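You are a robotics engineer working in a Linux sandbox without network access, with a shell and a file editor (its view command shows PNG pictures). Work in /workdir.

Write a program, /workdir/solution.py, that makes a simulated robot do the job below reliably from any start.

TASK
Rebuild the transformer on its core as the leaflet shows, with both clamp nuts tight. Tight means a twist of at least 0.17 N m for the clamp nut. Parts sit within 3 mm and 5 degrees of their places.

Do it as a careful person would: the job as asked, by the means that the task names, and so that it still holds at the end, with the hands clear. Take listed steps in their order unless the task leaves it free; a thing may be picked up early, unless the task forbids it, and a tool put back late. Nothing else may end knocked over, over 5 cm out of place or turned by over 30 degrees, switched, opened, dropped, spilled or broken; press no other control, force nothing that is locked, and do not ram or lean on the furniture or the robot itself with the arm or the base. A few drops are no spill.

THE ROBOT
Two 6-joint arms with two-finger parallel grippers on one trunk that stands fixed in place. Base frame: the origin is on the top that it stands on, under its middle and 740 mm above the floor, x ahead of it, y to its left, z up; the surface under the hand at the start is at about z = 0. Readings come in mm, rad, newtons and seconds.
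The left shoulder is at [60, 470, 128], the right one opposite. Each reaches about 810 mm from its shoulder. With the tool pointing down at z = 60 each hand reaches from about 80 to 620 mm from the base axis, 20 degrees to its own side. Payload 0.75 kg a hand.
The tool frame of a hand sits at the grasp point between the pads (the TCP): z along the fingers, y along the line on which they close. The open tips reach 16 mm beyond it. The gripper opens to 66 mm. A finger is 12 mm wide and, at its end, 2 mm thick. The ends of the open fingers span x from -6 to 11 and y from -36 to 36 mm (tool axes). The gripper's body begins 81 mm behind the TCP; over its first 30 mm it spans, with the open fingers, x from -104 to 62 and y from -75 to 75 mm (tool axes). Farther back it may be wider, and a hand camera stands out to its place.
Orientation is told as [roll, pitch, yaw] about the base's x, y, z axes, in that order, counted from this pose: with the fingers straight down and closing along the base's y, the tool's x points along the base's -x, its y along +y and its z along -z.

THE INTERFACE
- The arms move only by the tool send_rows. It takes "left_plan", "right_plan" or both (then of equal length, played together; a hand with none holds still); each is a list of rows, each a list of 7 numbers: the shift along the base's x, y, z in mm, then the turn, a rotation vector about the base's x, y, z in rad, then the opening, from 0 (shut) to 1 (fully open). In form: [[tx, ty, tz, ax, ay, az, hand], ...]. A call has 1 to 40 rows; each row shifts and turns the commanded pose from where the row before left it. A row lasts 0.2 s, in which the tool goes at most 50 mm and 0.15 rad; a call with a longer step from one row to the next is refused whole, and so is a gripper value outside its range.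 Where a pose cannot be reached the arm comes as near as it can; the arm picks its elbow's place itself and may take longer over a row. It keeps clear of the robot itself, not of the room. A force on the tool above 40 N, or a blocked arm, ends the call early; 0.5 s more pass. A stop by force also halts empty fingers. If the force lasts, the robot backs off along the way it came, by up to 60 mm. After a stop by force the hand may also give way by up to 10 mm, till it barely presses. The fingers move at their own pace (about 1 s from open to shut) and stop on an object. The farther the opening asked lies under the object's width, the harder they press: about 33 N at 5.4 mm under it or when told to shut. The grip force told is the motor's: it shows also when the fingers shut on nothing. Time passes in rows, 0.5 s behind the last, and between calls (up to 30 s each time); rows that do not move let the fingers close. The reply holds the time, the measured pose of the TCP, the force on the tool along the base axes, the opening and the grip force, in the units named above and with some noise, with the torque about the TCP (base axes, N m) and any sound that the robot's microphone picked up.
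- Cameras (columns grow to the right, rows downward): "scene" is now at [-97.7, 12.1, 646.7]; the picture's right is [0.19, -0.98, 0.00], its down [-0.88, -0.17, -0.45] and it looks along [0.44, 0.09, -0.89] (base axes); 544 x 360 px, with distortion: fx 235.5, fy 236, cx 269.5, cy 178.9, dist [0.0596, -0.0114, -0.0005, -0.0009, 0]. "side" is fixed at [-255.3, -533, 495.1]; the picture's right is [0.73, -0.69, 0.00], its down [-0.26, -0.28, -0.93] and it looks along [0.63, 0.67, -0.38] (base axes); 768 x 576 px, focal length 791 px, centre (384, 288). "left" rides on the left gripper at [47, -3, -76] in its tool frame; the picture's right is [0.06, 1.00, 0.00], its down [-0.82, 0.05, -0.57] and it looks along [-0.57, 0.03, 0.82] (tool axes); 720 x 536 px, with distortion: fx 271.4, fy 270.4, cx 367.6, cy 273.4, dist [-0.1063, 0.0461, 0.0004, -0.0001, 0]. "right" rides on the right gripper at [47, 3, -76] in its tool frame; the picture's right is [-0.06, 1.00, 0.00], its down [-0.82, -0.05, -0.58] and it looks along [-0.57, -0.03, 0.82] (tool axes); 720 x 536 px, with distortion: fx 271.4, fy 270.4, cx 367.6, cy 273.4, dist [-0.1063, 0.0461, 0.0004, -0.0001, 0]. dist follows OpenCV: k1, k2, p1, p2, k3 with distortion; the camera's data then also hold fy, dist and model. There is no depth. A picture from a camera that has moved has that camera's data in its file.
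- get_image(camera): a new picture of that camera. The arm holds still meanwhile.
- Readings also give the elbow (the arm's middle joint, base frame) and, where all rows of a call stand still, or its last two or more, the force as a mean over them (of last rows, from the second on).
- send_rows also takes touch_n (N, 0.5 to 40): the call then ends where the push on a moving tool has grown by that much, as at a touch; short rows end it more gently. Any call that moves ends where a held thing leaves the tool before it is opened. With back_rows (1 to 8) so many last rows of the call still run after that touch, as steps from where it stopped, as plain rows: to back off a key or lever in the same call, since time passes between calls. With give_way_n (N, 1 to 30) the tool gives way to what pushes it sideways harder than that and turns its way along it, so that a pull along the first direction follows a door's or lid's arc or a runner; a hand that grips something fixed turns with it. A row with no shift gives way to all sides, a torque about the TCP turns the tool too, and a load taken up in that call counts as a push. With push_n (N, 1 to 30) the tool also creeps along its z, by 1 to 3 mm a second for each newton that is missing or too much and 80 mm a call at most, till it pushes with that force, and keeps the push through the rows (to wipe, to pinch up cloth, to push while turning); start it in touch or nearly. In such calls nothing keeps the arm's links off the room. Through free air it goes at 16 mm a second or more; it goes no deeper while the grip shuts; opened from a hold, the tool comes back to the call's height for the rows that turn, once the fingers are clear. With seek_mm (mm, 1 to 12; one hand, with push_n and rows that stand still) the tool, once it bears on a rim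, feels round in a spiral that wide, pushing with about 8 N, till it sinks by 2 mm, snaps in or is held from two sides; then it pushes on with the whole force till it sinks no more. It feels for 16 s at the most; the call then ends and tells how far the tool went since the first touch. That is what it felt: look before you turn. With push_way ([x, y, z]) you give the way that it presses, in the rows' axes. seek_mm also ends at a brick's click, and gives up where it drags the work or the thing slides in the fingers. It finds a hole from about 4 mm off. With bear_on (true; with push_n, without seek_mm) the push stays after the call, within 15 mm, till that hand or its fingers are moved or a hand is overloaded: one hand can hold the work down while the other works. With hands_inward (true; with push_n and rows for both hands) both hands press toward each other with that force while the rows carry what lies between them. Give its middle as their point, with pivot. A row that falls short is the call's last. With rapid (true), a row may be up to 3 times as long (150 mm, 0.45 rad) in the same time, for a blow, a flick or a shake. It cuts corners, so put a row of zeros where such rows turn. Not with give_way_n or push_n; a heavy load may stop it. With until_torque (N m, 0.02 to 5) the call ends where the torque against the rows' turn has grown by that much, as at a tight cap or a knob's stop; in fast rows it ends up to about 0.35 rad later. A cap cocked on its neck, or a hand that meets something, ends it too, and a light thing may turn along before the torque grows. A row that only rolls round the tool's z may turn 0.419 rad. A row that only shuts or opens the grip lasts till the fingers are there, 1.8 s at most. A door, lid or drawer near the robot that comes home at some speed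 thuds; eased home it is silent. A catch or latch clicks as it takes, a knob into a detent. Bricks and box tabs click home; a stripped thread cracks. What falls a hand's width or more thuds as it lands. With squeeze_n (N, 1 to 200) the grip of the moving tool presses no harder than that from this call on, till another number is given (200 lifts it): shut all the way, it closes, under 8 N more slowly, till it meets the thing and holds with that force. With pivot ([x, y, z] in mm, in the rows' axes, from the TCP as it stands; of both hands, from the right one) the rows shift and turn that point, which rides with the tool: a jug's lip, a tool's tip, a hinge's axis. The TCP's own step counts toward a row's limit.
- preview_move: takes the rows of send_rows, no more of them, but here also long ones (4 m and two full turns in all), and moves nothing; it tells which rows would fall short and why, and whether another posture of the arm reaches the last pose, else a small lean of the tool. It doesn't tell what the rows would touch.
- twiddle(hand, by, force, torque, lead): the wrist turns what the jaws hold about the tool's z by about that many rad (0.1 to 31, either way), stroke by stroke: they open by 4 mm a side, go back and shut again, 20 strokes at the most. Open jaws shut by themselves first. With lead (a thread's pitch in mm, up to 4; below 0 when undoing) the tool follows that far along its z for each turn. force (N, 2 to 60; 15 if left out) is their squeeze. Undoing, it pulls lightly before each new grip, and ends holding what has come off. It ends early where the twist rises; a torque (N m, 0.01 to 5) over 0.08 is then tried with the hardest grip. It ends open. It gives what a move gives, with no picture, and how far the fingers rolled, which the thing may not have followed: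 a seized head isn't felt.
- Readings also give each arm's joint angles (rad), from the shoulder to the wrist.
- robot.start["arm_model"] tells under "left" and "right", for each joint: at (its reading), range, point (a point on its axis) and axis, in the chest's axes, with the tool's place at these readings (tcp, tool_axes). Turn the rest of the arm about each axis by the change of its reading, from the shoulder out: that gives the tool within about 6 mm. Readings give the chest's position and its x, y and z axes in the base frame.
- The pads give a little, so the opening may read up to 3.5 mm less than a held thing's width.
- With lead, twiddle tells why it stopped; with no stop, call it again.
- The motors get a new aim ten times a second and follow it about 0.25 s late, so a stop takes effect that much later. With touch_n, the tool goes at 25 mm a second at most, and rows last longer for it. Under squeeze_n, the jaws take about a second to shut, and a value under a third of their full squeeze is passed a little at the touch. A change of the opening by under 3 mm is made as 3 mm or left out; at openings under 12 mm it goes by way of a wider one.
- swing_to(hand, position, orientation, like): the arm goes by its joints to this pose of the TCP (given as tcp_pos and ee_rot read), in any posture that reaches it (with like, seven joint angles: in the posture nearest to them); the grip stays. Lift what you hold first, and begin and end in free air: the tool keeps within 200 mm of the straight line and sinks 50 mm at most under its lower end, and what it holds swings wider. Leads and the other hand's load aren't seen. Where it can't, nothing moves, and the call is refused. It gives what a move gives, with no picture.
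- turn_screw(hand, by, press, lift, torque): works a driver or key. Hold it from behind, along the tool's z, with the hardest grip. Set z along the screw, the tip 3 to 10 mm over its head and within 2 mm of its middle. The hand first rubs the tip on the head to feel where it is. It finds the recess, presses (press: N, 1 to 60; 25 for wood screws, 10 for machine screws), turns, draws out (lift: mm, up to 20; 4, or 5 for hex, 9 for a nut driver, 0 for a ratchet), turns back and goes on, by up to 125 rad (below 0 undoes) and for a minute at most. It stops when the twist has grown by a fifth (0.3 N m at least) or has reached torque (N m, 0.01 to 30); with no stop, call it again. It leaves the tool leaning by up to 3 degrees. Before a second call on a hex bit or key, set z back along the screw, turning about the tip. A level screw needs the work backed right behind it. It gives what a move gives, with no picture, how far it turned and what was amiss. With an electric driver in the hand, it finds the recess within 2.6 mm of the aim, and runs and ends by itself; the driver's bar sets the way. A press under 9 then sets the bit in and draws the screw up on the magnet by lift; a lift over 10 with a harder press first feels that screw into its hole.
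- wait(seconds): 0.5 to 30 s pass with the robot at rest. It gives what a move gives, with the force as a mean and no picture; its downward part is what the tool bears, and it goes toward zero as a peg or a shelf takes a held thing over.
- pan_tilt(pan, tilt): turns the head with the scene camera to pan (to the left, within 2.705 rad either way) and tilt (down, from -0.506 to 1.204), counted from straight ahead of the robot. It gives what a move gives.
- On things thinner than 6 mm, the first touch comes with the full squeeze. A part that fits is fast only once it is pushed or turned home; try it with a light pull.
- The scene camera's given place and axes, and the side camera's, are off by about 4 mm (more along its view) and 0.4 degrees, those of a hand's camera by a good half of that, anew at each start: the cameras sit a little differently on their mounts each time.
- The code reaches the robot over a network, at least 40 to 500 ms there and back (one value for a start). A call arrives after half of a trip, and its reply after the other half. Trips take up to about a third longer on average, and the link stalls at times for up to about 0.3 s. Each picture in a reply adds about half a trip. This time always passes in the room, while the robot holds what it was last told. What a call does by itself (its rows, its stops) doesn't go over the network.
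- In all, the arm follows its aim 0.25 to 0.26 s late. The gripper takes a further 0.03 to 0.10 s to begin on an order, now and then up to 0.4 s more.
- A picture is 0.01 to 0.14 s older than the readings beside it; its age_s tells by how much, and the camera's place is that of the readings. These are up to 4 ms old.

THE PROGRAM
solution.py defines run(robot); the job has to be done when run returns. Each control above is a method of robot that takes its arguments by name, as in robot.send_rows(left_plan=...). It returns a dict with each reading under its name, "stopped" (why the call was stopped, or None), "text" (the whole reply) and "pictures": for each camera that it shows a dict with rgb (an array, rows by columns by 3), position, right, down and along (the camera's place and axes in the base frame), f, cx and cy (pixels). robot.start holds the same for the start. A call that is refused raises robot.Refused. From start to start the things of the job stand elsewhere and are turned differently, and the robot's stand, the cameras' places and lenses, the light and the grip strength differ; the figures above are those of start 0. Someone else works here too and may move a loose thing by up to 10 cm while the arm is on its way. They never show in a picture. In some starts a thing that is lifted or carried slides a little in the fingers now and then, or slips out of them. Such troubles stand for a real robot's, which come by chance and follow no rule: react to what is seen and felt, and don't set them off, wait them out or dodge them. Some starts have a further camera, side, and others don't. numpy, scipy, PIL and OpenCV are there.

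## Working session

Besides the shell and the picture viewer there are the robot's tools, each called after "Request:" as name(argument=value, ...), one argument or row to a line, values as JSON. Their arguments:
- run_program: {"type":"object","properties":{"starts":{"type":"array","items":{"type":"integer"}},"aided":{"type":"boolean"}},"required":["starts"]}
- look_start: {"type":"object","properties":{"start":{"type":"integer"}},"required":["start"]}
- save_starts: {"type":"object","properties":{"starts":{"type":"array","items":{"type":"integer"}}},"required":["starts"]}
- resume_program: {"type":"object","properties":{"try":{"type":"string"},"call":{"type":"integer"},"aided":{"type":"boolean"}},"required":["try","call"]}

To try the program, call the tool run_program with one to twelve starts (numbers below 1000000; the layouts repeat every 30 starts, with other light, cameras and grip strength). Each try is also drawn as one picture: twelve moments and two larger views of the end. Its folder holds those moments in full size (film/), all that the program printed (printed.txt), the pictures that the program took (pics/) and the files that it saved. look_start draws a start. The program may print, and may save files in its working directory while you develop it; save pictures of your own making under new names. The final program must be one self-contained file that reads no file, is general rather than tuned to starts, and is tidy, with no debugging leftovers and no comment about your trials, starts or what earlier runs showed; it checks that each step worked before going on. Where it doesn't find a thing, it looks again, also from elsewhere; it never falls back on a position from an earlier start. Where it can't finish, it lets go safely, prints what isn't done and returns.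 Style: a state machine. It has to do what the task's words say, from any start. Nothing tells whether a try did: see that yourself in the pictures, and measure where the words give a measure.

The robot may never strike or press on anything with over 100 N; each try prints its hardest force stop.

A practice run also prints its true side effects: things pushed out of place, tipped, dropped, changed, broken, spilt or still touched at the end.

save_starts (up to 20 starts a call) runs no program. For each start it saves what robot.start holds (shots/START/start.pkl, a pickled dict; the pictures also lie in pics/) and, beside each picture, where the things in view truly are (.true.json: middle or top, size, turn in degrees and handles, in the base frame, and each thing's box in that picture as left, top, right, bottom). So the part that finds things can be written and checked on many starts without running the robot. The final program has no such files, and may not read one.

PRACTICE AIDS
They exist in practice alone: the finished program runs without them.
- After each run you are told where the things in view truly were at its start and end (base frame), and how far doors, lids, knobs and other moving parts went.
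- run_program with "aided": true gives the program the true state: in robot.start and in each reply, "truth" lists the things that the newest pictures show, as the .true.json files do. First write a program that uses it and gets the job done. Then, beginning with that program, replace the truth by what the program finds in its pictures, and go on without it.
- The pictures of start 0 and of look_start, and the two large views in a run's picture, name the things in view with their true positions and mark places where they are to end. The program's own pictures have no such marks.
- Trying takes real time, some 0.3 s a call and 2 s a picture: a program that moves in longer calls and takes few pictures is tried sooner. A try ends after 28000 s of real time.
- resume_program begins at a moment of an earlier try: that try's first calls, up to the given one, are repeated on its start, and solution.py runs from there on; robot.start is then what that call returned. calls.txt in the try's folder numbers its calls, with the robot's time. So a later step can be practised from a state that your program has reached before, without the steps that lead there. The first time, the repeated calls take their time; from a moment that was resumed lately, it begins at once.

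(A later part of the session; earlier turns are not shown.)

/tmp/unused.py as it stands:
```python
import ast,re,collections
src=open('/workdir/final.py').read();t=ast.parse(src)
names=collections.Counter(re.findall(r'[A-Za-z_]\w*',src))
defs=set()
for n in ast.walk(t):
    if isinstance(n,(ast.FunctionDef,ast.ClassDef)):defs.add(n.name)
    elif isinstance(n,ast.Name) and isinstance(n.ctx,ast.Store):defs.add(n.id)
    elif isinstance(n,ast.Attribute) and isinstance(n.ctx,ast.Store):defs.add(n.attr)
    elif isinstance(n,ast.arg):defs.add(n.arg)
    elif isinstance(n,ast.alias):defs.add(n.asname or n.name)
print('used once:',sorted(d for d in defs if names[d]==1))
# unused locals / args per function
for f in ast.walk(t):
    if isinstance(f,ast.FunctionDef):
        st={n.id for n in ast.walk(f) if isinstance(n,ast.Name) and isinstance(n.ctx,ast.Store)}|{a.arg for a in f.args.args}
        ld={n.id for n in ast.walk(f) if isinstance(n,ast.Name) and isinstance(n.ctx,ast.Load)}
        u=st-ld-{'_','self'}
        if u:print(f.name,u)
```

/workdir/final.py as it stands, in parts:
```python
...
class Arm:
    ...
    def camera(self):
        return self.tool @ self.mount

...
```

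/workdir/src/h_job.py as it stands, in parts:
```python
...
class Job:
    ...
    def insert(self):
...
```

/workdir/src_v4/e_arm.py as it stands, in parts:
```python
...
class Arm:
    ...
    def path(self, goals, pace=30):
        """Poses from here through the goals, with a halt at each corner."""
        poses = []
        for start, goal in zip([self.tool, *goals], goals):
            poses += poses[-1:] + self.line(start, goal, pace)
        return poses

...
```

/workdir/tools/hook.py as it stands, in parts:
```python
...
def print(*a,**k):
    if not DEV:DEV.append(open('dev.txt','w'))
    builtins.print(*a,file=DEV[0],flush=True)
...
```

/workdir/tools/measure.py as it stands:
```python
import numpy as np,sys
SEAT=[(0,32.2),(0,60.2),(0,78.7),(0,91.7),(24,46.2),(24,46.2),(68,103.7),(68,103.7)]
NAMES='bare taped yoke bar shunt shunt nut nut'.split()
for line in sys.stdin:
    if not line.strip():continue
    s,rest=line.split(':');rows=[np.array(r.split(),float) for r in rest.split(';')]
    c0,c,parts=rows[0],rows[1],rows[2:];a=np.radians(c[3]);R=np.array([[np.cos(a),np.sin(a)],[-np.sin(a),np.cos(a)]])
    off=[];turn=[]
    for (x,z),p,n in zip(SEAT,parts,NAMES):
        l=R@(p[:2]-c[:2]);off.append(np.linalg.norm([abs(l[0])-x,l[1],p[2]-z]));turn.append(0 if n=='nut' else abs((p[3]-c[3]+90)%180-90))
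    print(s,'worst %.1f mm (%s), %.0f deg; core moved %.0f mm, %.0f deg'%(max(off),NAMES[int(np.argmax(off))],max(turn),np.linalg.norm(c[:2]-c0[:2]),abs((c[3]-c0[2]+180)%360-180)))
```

```bash
cd /workdir && cmp final.py solution.py && python tools/measure.py <<'EOF'
122: 299 0 -21; 299 -3 53 -24; 298 -3 33 156; 299 -3 61 156; 299 -3 79 -24; 299 -3 92 156; 278 7 47 156; 321 -12 47 155; 237 25 104 155; 361 -31 104 -60
123: 301 23 -178; 302 29 53 -175; 303 29 33 5; 303 30 61 -175; 303 28 79 -176; 303 29 92 -175; 278 27 47 4; 327 30 47 5; 235 23 104 -130; 370 35 104 6
124: 119 184 154; 127 164 53 160; 127 164 33 160; 127 164 61 160; 128 164 79 -20; 126 164 92 -20; 105 172 47 -20; 150 155 47 -20; 191 141 104 69; 63 187 104 162
125: 391 15 81; 362 42 53 83; 362 43 33 83; 362 42 61 -97; 361 42 79 83; 362 42 92 83; 359 19 47 83; 365 65 47 83; 370 110 104 150; 354 -25 104 -160
127: 388 51 91; 340 50 53 84; 340 49 33 85; 340 50 61 84; 340 50 79 85; 341 49 92 85; 342 74 47 84; 337 25 47 85; 347 118 104 -32; 334 -18 104 68
128: 360 44 -93; 359 44 53 -93; 359 44 33 87; 360 43 61 87; 359 43 79 -93; 359 43 92 -93; 357 19 47 87; 360 67 47 -93; 362 112 104 -124; 355 -24 104 26
129: 450 55 -116; 400 104 53 -129; 400 105 33 51; 400 104 61 51; 400 103 79 -130; 400 103 92 -129; 385 85 47 -129; 415 122 47 -129; 357 51 104 -107; 443 157 104 -152
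130: 294 84 37; 290 88 53 37; 290 88 33 -143; 290 88 61 37; 290 88 79 -144; 291 88 92 -144; 271 72 47 -143; 310 101 47 -143; 236 47 104 65; 345 128 104 161
131: 199 36 120; 197 34 53 117; 198 34 33 117; 196 35 61 117; 197 34 79 -63; 197 34 92 117; 186 56 47 -63; 208 12 47 117; 166 95 104 161; 228 -26 104 -30
132: 417 37 -81; 370 103 53 -105; 371 102 33 76; 370 103 61 -104; 370 102 79 75; 370 103 92 -105; 375 126 47 75; 364 80 47 76; 353 37 104 -70; 387 168 104 58
133: 221 193 -72; 235 164 53 -72; 236 164 33 108; 236 164 61 -72; 235 164 79 -72; 236 164 92 108; 229 187 47 -72; 243 142 47 108; 256 100 104 -64; 214 229 104 -143
134: 341 29 -67; 337 29 53 -68; 337 29 33 111; 337 30 61 -68; 337 29 79 112; 337 28 92 -68; 328 51 47 -68; 346 6 47 -68; 362 -34 104 -178; 312 92 104 19
EOF
```

```text
122 worst 1.3 mm (bare), 1 deg; core moved 3 mm, 3 deg
123 worst 1.7 mm (shunt), 1 deg; core moved 6 mm, 3 deg
124 worst 1.2 mm (shunt), 0 deg; core moved 22 mm, 6 deg
125 worst 1.3 mm (bare), 0 deg; core moved 40 mm, 2 deg
127 worst 1.5 mm (shunt), 1 deg; core moved 48 mm, 7 deg
128 worst 1.6 mm (taped), 0 deg; core moved 1 mm, 0 deg
129 worst 1.3 mm (bare), 1 deg; core moved 70 mm, 13 deg
130 worst 1.8 mm (shunt), 1 deg; core moved 6 mm, 0 deg
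131 worst 1.6 mm (taped), 0 deg; core moved 3 mm, 3 deg
132 worst 1.6 mm (bare), 1 deg; core moved 81 mm, 24 deg
133 worst 1.6 mm (shunt), 0 deg; core moved 32 mm, 0 deg
134 worst 1.3 mm (taped), 1 deg; core moved 4 mm, 1 deg
```

View /workdir/runs/061_start129/film.png

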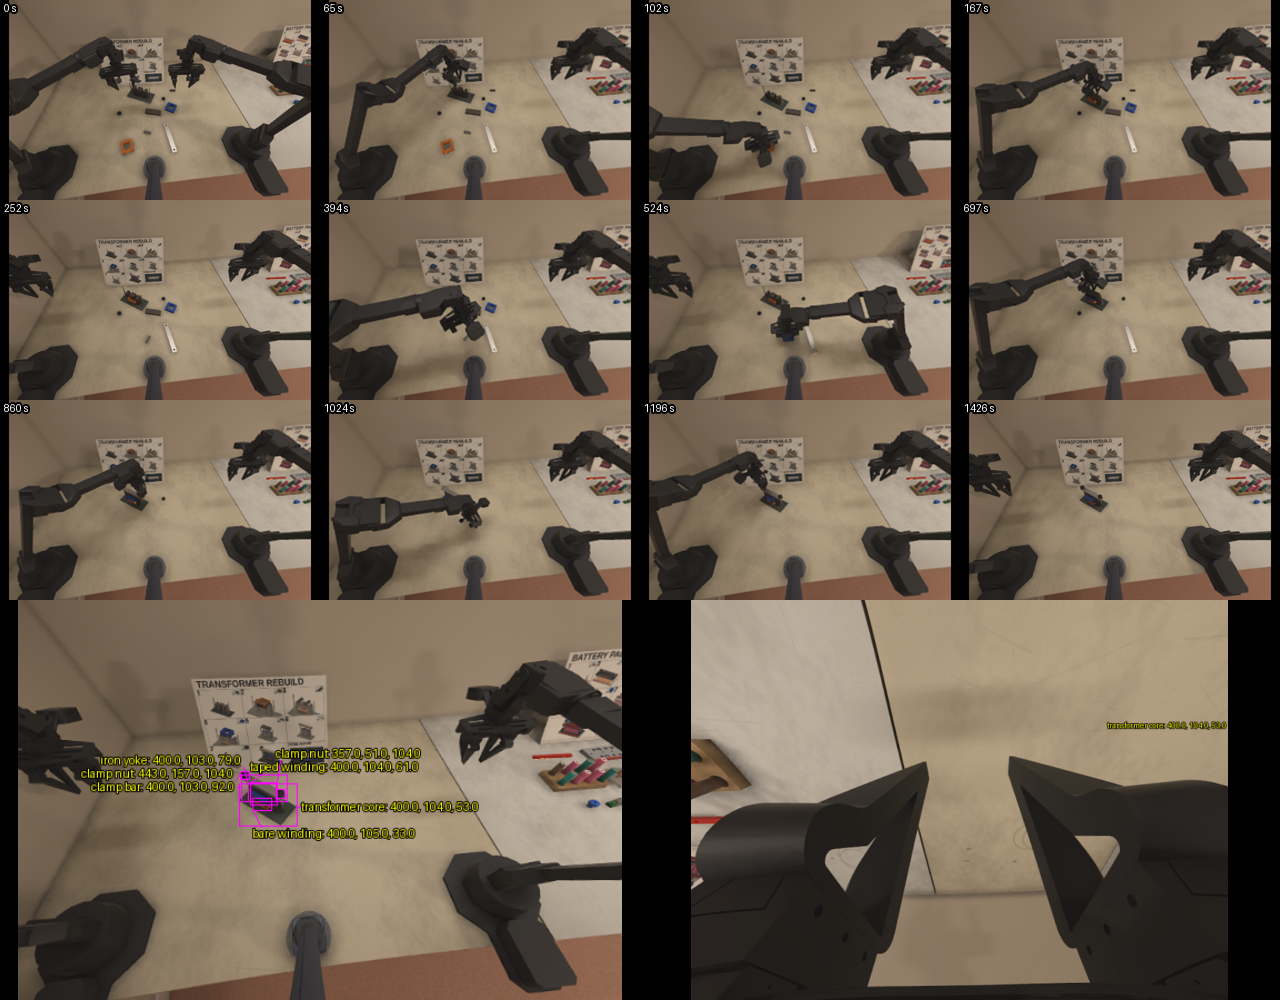

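Request:
run_program(
  starts=[135,136,137,138,139,149],
)

```text
start 135: the program ran to its end; ended at 1201 s after 713 calls; force stops 0; side effects: none; picture: runs/062_start135/film.png
truly, at the start (base frame, mm): transformer core middle [156.0, -99.0, 53.0], turned 21.0 degrees; bare winding middle [342.0, 270.0, 10.0], turned 80.0 degrees; taped winding middle [470.0, -73.0, 10.0], turned -89.0 degrees; iron yoke middle [181.0, 145.0, 8.0], turned -160.0 degrees; clamp bar middle [406.0, 149.0, 5.0], turned 20.0 degrees; small iron shunt middle [315.0, -250.0, 5.0], turned 22.0 degrees; small iron shunt middle [273.0, 132.0, 5.0], turned 93.0 degrees; clamp nut middle [357.0, -44.0, 7.0], turned -123.0 degrees; clamp nut middle [409.0, 9.0, 7.0], turned -177.0 degrees; leaflet middle [656.0, 163.0, 133.0], turned -92.0 degrees
truly, at the end (base frame, mm): transformer core middle [156.0, -100.0, 53.0], turned 19.0 degrees; bare winding middle [157.0, -101.0, 33.0], turned 19.0 degrees; taped winding middle [156.0, -100.0, 61.0], turned -161.0 degrees; iron yoke middle [156.0, -101.0, 79.0], turned -161.0 degrees; clamp bar middle [156.0, -101.0, 92.0], turned 19.0 degrees; small iron shunt middle [133.0, -109.0, 47.0], turned 19.0 degrees; small iron shunt middle [180.0, -93.0, 47.0], turned 19.0 degrees; clamp nut middle [92.0, -123.0, 104.0], turned -135.0 degrees; clamp nut middle [221.0, -78.0, 104.0], turned 76.0 degrees
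TAKE: the bare winding isn't where it was
the nut rests on the rim
Done: all parts are seated and both nuts are tight.

start 136: the program ran to its end; ended at 918 s after 606 calls; force stops 0; side effects: none; picture: runs/062_start136/film.png
truly, at the start (base frame, mm): transformer core middle [220.0, -145.0, 53.0], turned 100.0 degrees; bare winding middle [384.0, 154.0, 10.0], turned -164.0 degrees; taped winding middle [479.0, -36.0, 10.0], turned 121.0 degrees; iron yoke middle [344.0, 315.0, 8.0], turned 159.0 degrees; clamp bar middle [246.0, 63.0, 5.0], turned 116.0 degrees; small iron shunt middle [370.0, -188.0, 5.0], turned 85.0 degrees; small iron shunt middle [488.0, -273.0, 5.0], turned 109.0 degrees; clamp nut middle [405.0, -35.0, 7.0], turned -156.0 degrees; clamp nut middle [464.0, -189.0, 7.0], turned 114.0 degrees; leaflet middle [655.0, 61.0, 133.0], turned -91.0 degrees
truly, at the end (base frame, mm): transformer core middle [219.0, -145.0, 53.0], turned 101.0 degrees; bare winding middle [218.0, -145.0, 33.0], turned -80.0 degrees; taped winding middle [218.0, -145.0, 61.0], turned 101.0 degrees; iron yoke middle [219.0, -144.0, 79.0], turned 100.0 degrees; clamp bar middle [218.0, -144.0, 92.0], turned 101.0 degrees; small iron shunt middle [224.0, -168.0, 47.0], turned 101.0 degrees; clamp nut middle [206.0, -78.0, 104.0], turned 84.0 degrees; clamp nut middle [231.0, -212.0, 104.0], turned 96.0 degrees
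Done: all parts are seated and both nuts are tight.

start 137: the program ran to its end; ended at 1119 s after 769 calls; force stops 0; side effects: none; picture: runs/062_start137/film.png
truly, at the start (base frame, mm): transformer core middle [371.0, 28.0, 53.0], turned -94.0 degrees; bare winding middle [290.0, 195.0, 10.0], turned 161.0 degrees; taped winding middle [392.0, -163.0, 10.0], turned 107.0 degrees; iron yoke middle [239.0, -150.0, 8.0], turned 82.0 degrees; clamp bar middle [185.0, -11.0, 5.0], turned -42.0 degrees; small iron shunt middle [479.0, -118.0, 5.0], turned 114.0 degrees; small iron shunt middle [329.0, -245.0, 5.0], turned 27.0 degrees; clamp nut middle [388.0, 172.0, 7.0], turned 170.0 degrees; clamp nut middle [458.0, 33.0, 7.0], turned 137.0 degrees; leaflet middle [636.0, 74.0, 133.0], turned -84.0 degrees
truly, at the end (base frame, mm): transformer core middle [365.0, 31.0, 53.0], turned -90.0 degrees; bare winding middle [365.0, 31.0, 33.0], turned 90.0 degrees; taped winding middle [364.0, 32.0, 61.0], turned 90.0 degrees; iron yoke middle [365.0, 32.0, 79.0], turned 90.0 degrees; clamp bar middle [364.0, 32.0, 92.0], turned -90.0 degrees; small iron shunt middle [365.0, 55.0, 47.0], turned 90.0 degrees; small iron shunt middle [364.0, 8.0, 47.0], turned 90.0 degrees; clamp nut middle [365.0, -37.0, 104.0], turned 140.0 degrees; clamp nut middle [365.0, 99.0, 104.0], turned 5.0 degrees
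Done: all parts are seated and both nuts are tight.

start 138: the program ran to its end; ended at 1112 s after 732 calls; force stops 0; side effects: none; picture: runs/062_start138/film.png
truly, at the start (base frame, mm): transformer core middle [383.0, 47.0, 53.0], turned -91.0 degrees; bare winding middle [458.0, 274.0, 10.0], turned 170.0 degrees; taped winding middle [394.0, -137.0, 10.0], turned -15.0 degrees; iron yoke middle [152.0, 53.0, 8.0], turned -150.0 degrees; clamp bar middle [209.0, -36.0, 5.0], turned -180.0 degrees; small iron shunt middle [299.0, -97.0, 5.0], turned 150.0 degrees; small iron shunt middle [292.0, -249.0, 5.0], turned 42.0 degrees; clamp nut middle [401.0, 172.0, 7.0], turned 94.0 degrees; clamp nut middle [489.0, -162.0, 7.0], turned -173.0 degrees; leaflet middle [678.0, 37.0, 133.0], turned -88.0 degrees
truly, at the end (base frame, mm): transformer core middle [335.0, 40.0, 53.0], turned -92.0 degrees; bare winding middle [335.0, 41.0, 33.0], turned 88.0 degrees; taped winding middle [336.0, 40.0, 61.0], turned 88.0 degrees; iron yoke middle [335.0, 40.0, 79.0], turned -92.0 degrees; clamp bar middle [336.0, 39.0, 92.0], turned 88.0 degrees; small iron shunt middle [337.0, 65.0, 47.0], turned 87.0 degrees; small iron shunt middle [334.0, 17.0, 47.0], turned 88.0 degrees; clamp nut middle [338.0, 108.0, 104.0], turned 5.0 degrees; clamp nut middle [332.0, -28.0, 104.0], turned 174.0 degrees
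SET_DOWN: the part slipped out of the fingers
TAKE: the yoke isn't where it was
Done: all parts are seated and both nuts are tight.

start 139: the program ran to its end; ended at 1137 s after 746 calls; force stops 0; side effects: none; picture: runs/062_start139/film.png
truly, at the start (base frame, mm): transformer core middle [202.0, 91.0, 53.0], turned 0.0 degrees; bare winding middle [265.0, 287.0, 10.0], turned 83.0 degrees; taped winding middle [459.0, -23.0, 10.0], turned -88.0 degrees; iron yoke middle [354.0, 312.0, 8.0], turned 109.0 degrees; clamp bar middle [428.0, 126.0, 5.0], turned -71.0 degrees; small iron shunt middle [483.0, -121.0, 5.0], turned 112.0 degrees; small iron shunt middle [397.0, -231.0, 5.0], turned -96.0 degrees; clamp nut middle [279.0, -7.0, 7.0], turned -27.0 degrees; clamp nut middle [266.0, -221.0, 7.0], turned 46.0 degrees; leaflet middle [664.0, 33.0, 133.0], turned -92.0 degrees
truly, at the end (base frame, mm): transformer core middle [202.0, 97.0, 53.0], turned -2.0 degrees; bare winding middle [201.0, 97.0, 33.0], turned 178.0 degrees; taped winding middle [201.0, 97.0, 61.0], turned -2.0 degrees; iron yoke middle [202.0, 97.0, 79.0], turned 178.0 degrees; clamp bar middle [202.0, 97.0, 92.0], turned -2.0 degrees; small iron shunt middle [226.0, 97.0, 47.0], turned 178.0 degrees; small iron shunt middle [178.0, 98.0, 47.0], turned 178.0 degrees; clamp nut middle [134.0, 100.0, 104.0], turned -55.0 degrees; clamp nut middle [269.0, 95.0, 104.0], turned -35.0 degrees
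TAKE: the shunt isn't where it was
the taped winding rests on the rim
Done: all parts are seated and both nuts are tight.

start 149: the program ran to its end; ended at 1156 s after 690 calls; force stops 0; side effects: none; picture: runs/062_start149/film.png
truly, at the start (base frame, mm): transformer core middle [413.0, 17.0, 53.0], turned -11.0 degrees; bare winding middle [284.0, 289.0, 10.0], turned -179.0 degrees; taped winding middle [454.0, -191.0, 10.0], turned -178.0 degrees; iron yoke middle [352.0, 169.0, 8.0], turned 85.0 degrees; clamp bar middle [454.0, 179.0, 5.0], turned -72.0 degrees; small iron shunt middle [196.0, 18.0, 5.0], turned 68.0 degrees; small iron shunt middle [277.0, -57.0, 5.0], turned 25.0 degrees; clamp nut middle [438.0, -115.0, 7.0], turned -77.0 degrees; clamp nut middle [322.0, -178.0, 7.0], turned -42.0 degrees; leaflet middle [671.0, 75.0, 133.0], turned -90.0 degrees
truly, at the end (base frame, mm): transformer core middle [349.0, 65.0, 53.0], turned 15.0 degrees; bare winding middle [349.0, 65.0, 33.0], turned -164.0 degrees; taped winding middle [350.0, 64.0, 61.0], turned -165.0 degrees; iron yoke middle [350.0, 65.0, 79.0], turned -165.0 degrees; clamp bar middle [350.0, 64.0, 92.0], turned 15.0 degrees; small iron shunt middle [372.0, 71.0, 47.0], turned -165.0 degrees; small iron shunt middle [326.0, 58.0, 47.0], turned -165.0 degrees; clamp nut middle [284.0, 47.0, 104.0], turned -137.0 degrees; clamp nut middle [415.0, 83.0, 104.0], turned -13.0 degrees
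the clamp bar rests on the rim
Done: all parts are seated and both nuts are tight.
```

```bash
cd /workdir && cmp final.py solution.py && wc -l solution.py && grep -n "^import\|^from" solution.py && echo "--- file access / prints / trial words" && grep -n "pickle\|imread\|imwrite\|truth\|sys\.\|os\.\|np\.load\|[^.]open(" solution.py; grep -n "print(" solution.py; grep -n -i "TODO\|debug\|trial\|start [0-9]\|run [0-9]\|earlier run" solution.py; awk 'length>120' solution.py | wc -l; python /tmp/unused.py 2>&1 | tail -8
```

```text
2339 solution.py
7:import math
8:from collections import namedtuple
9:from contextlib import suppress
10:from enum import Enum, auto
11:from functools import cached_property, lru_cache, reduce
12:from itertools import product
13:from operator import itemgetter
15:import cv2
16:import numpy as np
17:from scipy.spatial import ConvexHull, cKDTree
18:from scipy.spatial.transform import Rotation
--- file access / prints / trial words
1152:    def open(self, width):
1781:            print(f"{self.state.name}: {trouble}")
2165:            print(f"the {part.kind} rests on the rim")
2335:        print("Not done: " + "; ".join(undone) if undone else "Done: all parts are seated and both nuts are tight.")
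0
used once: ['__len__', 'align', 'calibrate', 'carry', 'check', 'finish', 'identify', 'insert', 'recover', 'review', 'run_nut', 'set_down', 'slide', 'tighten', 'verify']
```

```bash
cd /workdir && python tools/measure.py <<'EOF'
135: 156 -99 21; 156 -100 53 19; 157 -101 33 19; 156 -100 61 -161; 156 -101 79 -161; 156 -101 92 19; 133 -109 47 19; 180 -93 47 19; 92 -123 104 -135; 221 -78 104 76
137: 371 28 -94; 365 31 53 -90; 365 31 33 90; 364 32 61 90; 365 32 79 90; 364 32 92 -90; 365 55 47 90; 364 8 47 90; 365 -37 104 140; 365 99 104 5
138: 383 47 -91; 335 40 53 -92; 335 41 33 88; 336 40 61 88; 335 40 79 -92; 336 39 92 88; 337 65 47 87; 334 17 47 88; 338 108 104 5; 332 -28 104 174
139: 202 91 0; 202 97 53 -2; 201 97 33 178; 201 97 61 -2; 202 97 79 178; 202 97 92 -2; 226 97 47 178; 178 98 47 178; 134 100 104 -55; 269 95 104 -35
149: 413 17 -11; 349 65 53 15; 349 65 33 -164; 350 64 61 -165; 350 65 79 -165; 350 64 92 15; 372 71 47 -165; 326 58 47 -165; 284 47 104 -137; 415 83 104 -13
EOF
tail -2 runs/062_start136/calls.txt
cat > solution.py <<'EOF'
"""Looks at the finished stack from behind with the right hand's camera."""
import sys; sys.path.insert(0,'/workdir/tools')
import numpy as np
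def run(robot):
    r = robot.start
    def go(p):
        nonlocal r
        step = (np.array(p) - r["right_tcp_pos"]) / 8
        r = robot.send_rows(right_plan=[[*map(float, step), 0, 0, 0, 1]] * 8 + [[0, 0, 0, 0, 0, 0, 1]] * 2)
    for p in ((130, -150, 230), (100, -140, 120), (90, -140, 70)):
        go(p)
        s = robot.get_image(camera="right")
        print([(t["name"], t["centre"], t["yaw"]) for t in s["truth"] if "shunt" in t["name"] or "core" in t["name"]])
EOF
```

```text
135 worst 1.7 mm (shunt), 0 deg; core moved 1 mm, 2 deg
137 worst 1.6 mm (shunt), 0 deg; core moved 7 mm, 4 deg
138 worst 1.7 mm (shunt), 1 deg; core moved 49 mm, 1 deg
139 worst 1.3 mm (bare), 0 deg; core moved 6 mm, 2 deg
149 worst 1.6 mm (taped), 1 deg; core moved 80 mm, 26 deg
605 912.9 s get_image
606 917.5 s send_rows
```

Request:
resume_program(
  try="062_start136",
  call=606,
  aided=true,
)

```text
start 136: the program ran to its end; ended at 926 s after 6 calls; force stops 0; side effects: none; picture: runs/063_start136/film.png
truly, at the start (base frame, mm): transformer core middle [220.0, -145.0, 53.0], turned 100.0 degrees; bare winding middle [384.0, 154.0, 10.0], turned -164.0 degrees; taped winding middle [479.0, -36.0, 10.0], turned 121.0 degrees; iron yoke middle [344.0, 315.0, 8.0], turned 159.0 degrees; clamp bar middle [246.0, 63.0, 5.0], turned 116.0 degrees; small iron shunt middle [370.0, -188.0, 5.0], turned 85.0 degrees; small iron shunt middle [488.0, -273.0, 5.0], turned 109.0 degrees; clamp nut middle [405.0, -35.0, 7.0], turned -156.0 degrees; clamp nut middle [464.0, -189.0, 7.0], turned 114.0 degrees; leaflet middle [655.0, 61.0, 133.0], turned -91.0 degrees
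truly, at the end (base frame, mm): transformer core middle [219.0, -145.0, 53.0], turned 101.0 degrees; bare winding middle [218.0, -145.0, 33.0], turned -80.0 degrees; taped winding middle [218.0, -145.0, 61.0], turned 101.0 degrees; iron yoke middle [219.0, -144.0, 79.0], turned 100.0 degrees; clamp bar middle [218.0, -144.0, 92.0], turned 101.0 degrees; small iron shunt middle [224.0, -168.0, 47.0], turned 101.0 degrees; small iron shunt middle [215.0, -120.0, 47.0], turned 101.0 degrees; clamp nut middle [206.0, -78.0, 104.0], turned 84.0 degrees; clamp nut middle [231.0, -212.0, 104.0], turned 96.0 degrees
[('transformer core', [219.0, -145.0, 53.0], 101.0), ('small iron shunt', [224.0, -168.0, 47.0], 101.0), ('small iron shunt', [215.0, -120.0, 47.0], 101.0)]
[('transformer core', [219.0, -145.0, 53.0], 101.0), ('small iron shunt', [224.0, -168.0, 47.0], 101.0), ('small iron shunt', [215.0, -120.0, 47.0], 101.0)]
[('transformer core', [219.0, -145.0, 53.0], 101.0), ('small iron shunt', [224.0, -168.0, 47.0], 101.0), ('small iron shunt', [215.0, -120.0, 47.0], 101.0)]
```

```bash
cd /workdir && cp final.py solution.py && cmp solution.py runs/062_start136/solution.py && echo restored && ls runs | tail -2 && ls runs/063_start136/pics | tail
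```

```text
restored
062_start149
063_start136
661_right.json
661_right.png
663_right.json
663_right.png
665_right.json
665_right.png
```

```bash
cd /workdir && python tools/measure.py <<'EOF'
136: 220 -145 100; 219 -145 53 101; 218 -145 33 -80; 218 -145 61 101; 219 -144 79 100; 218 -144 92 101; 224 -168 47 101; 215 -120 47 101; 206 -78 104 84; 231 -212 104 96
EOF
cmp solution.py final.py && python -m py_compile solution.py && echo final in place
grep -h "slipped" runs/058_start*/printed.txt runs/061_start*/printed.txt runs/062_start*/printed.txt | wc -l; grep -l "slipped" runs/058_start*/printed.txt runs/061_start*/printed.txt runs/062_start*/printed.txt; grep -h "rests on" runs/058_start*/printed.txt runs/061_start*/printed.txt runs/062_start*/printed.txt | wc -l; grep -h "get hold" runs/058_start*/printed.txt runs/061_start*/printed.txt runs/062_start*/printed.txt | wc -l
```

```text
136 worst 1.7 mm (shunt), 1 deg; core moved 1 mm, 1 deg
final in place
10
runs/058_start117/printed.txt
runs/058_start118/printed.txt
runs/058_start121/printed.txt
runs/058_start156/printed.txt
runs/061_start125/printed.txt
runs/061_start127/printed.txt
runs/061_start129/printed.txt
runs/062_start138/printed.txt
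8
2
```

View /workdir/runs/063_start136/pics/665_right.png

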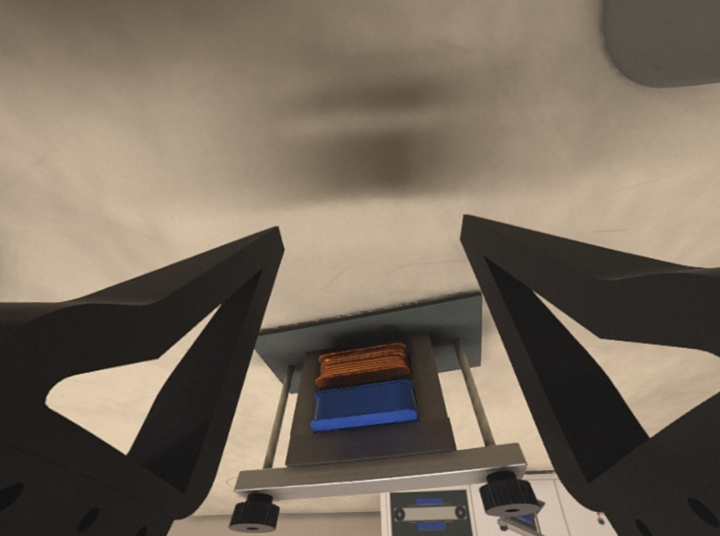

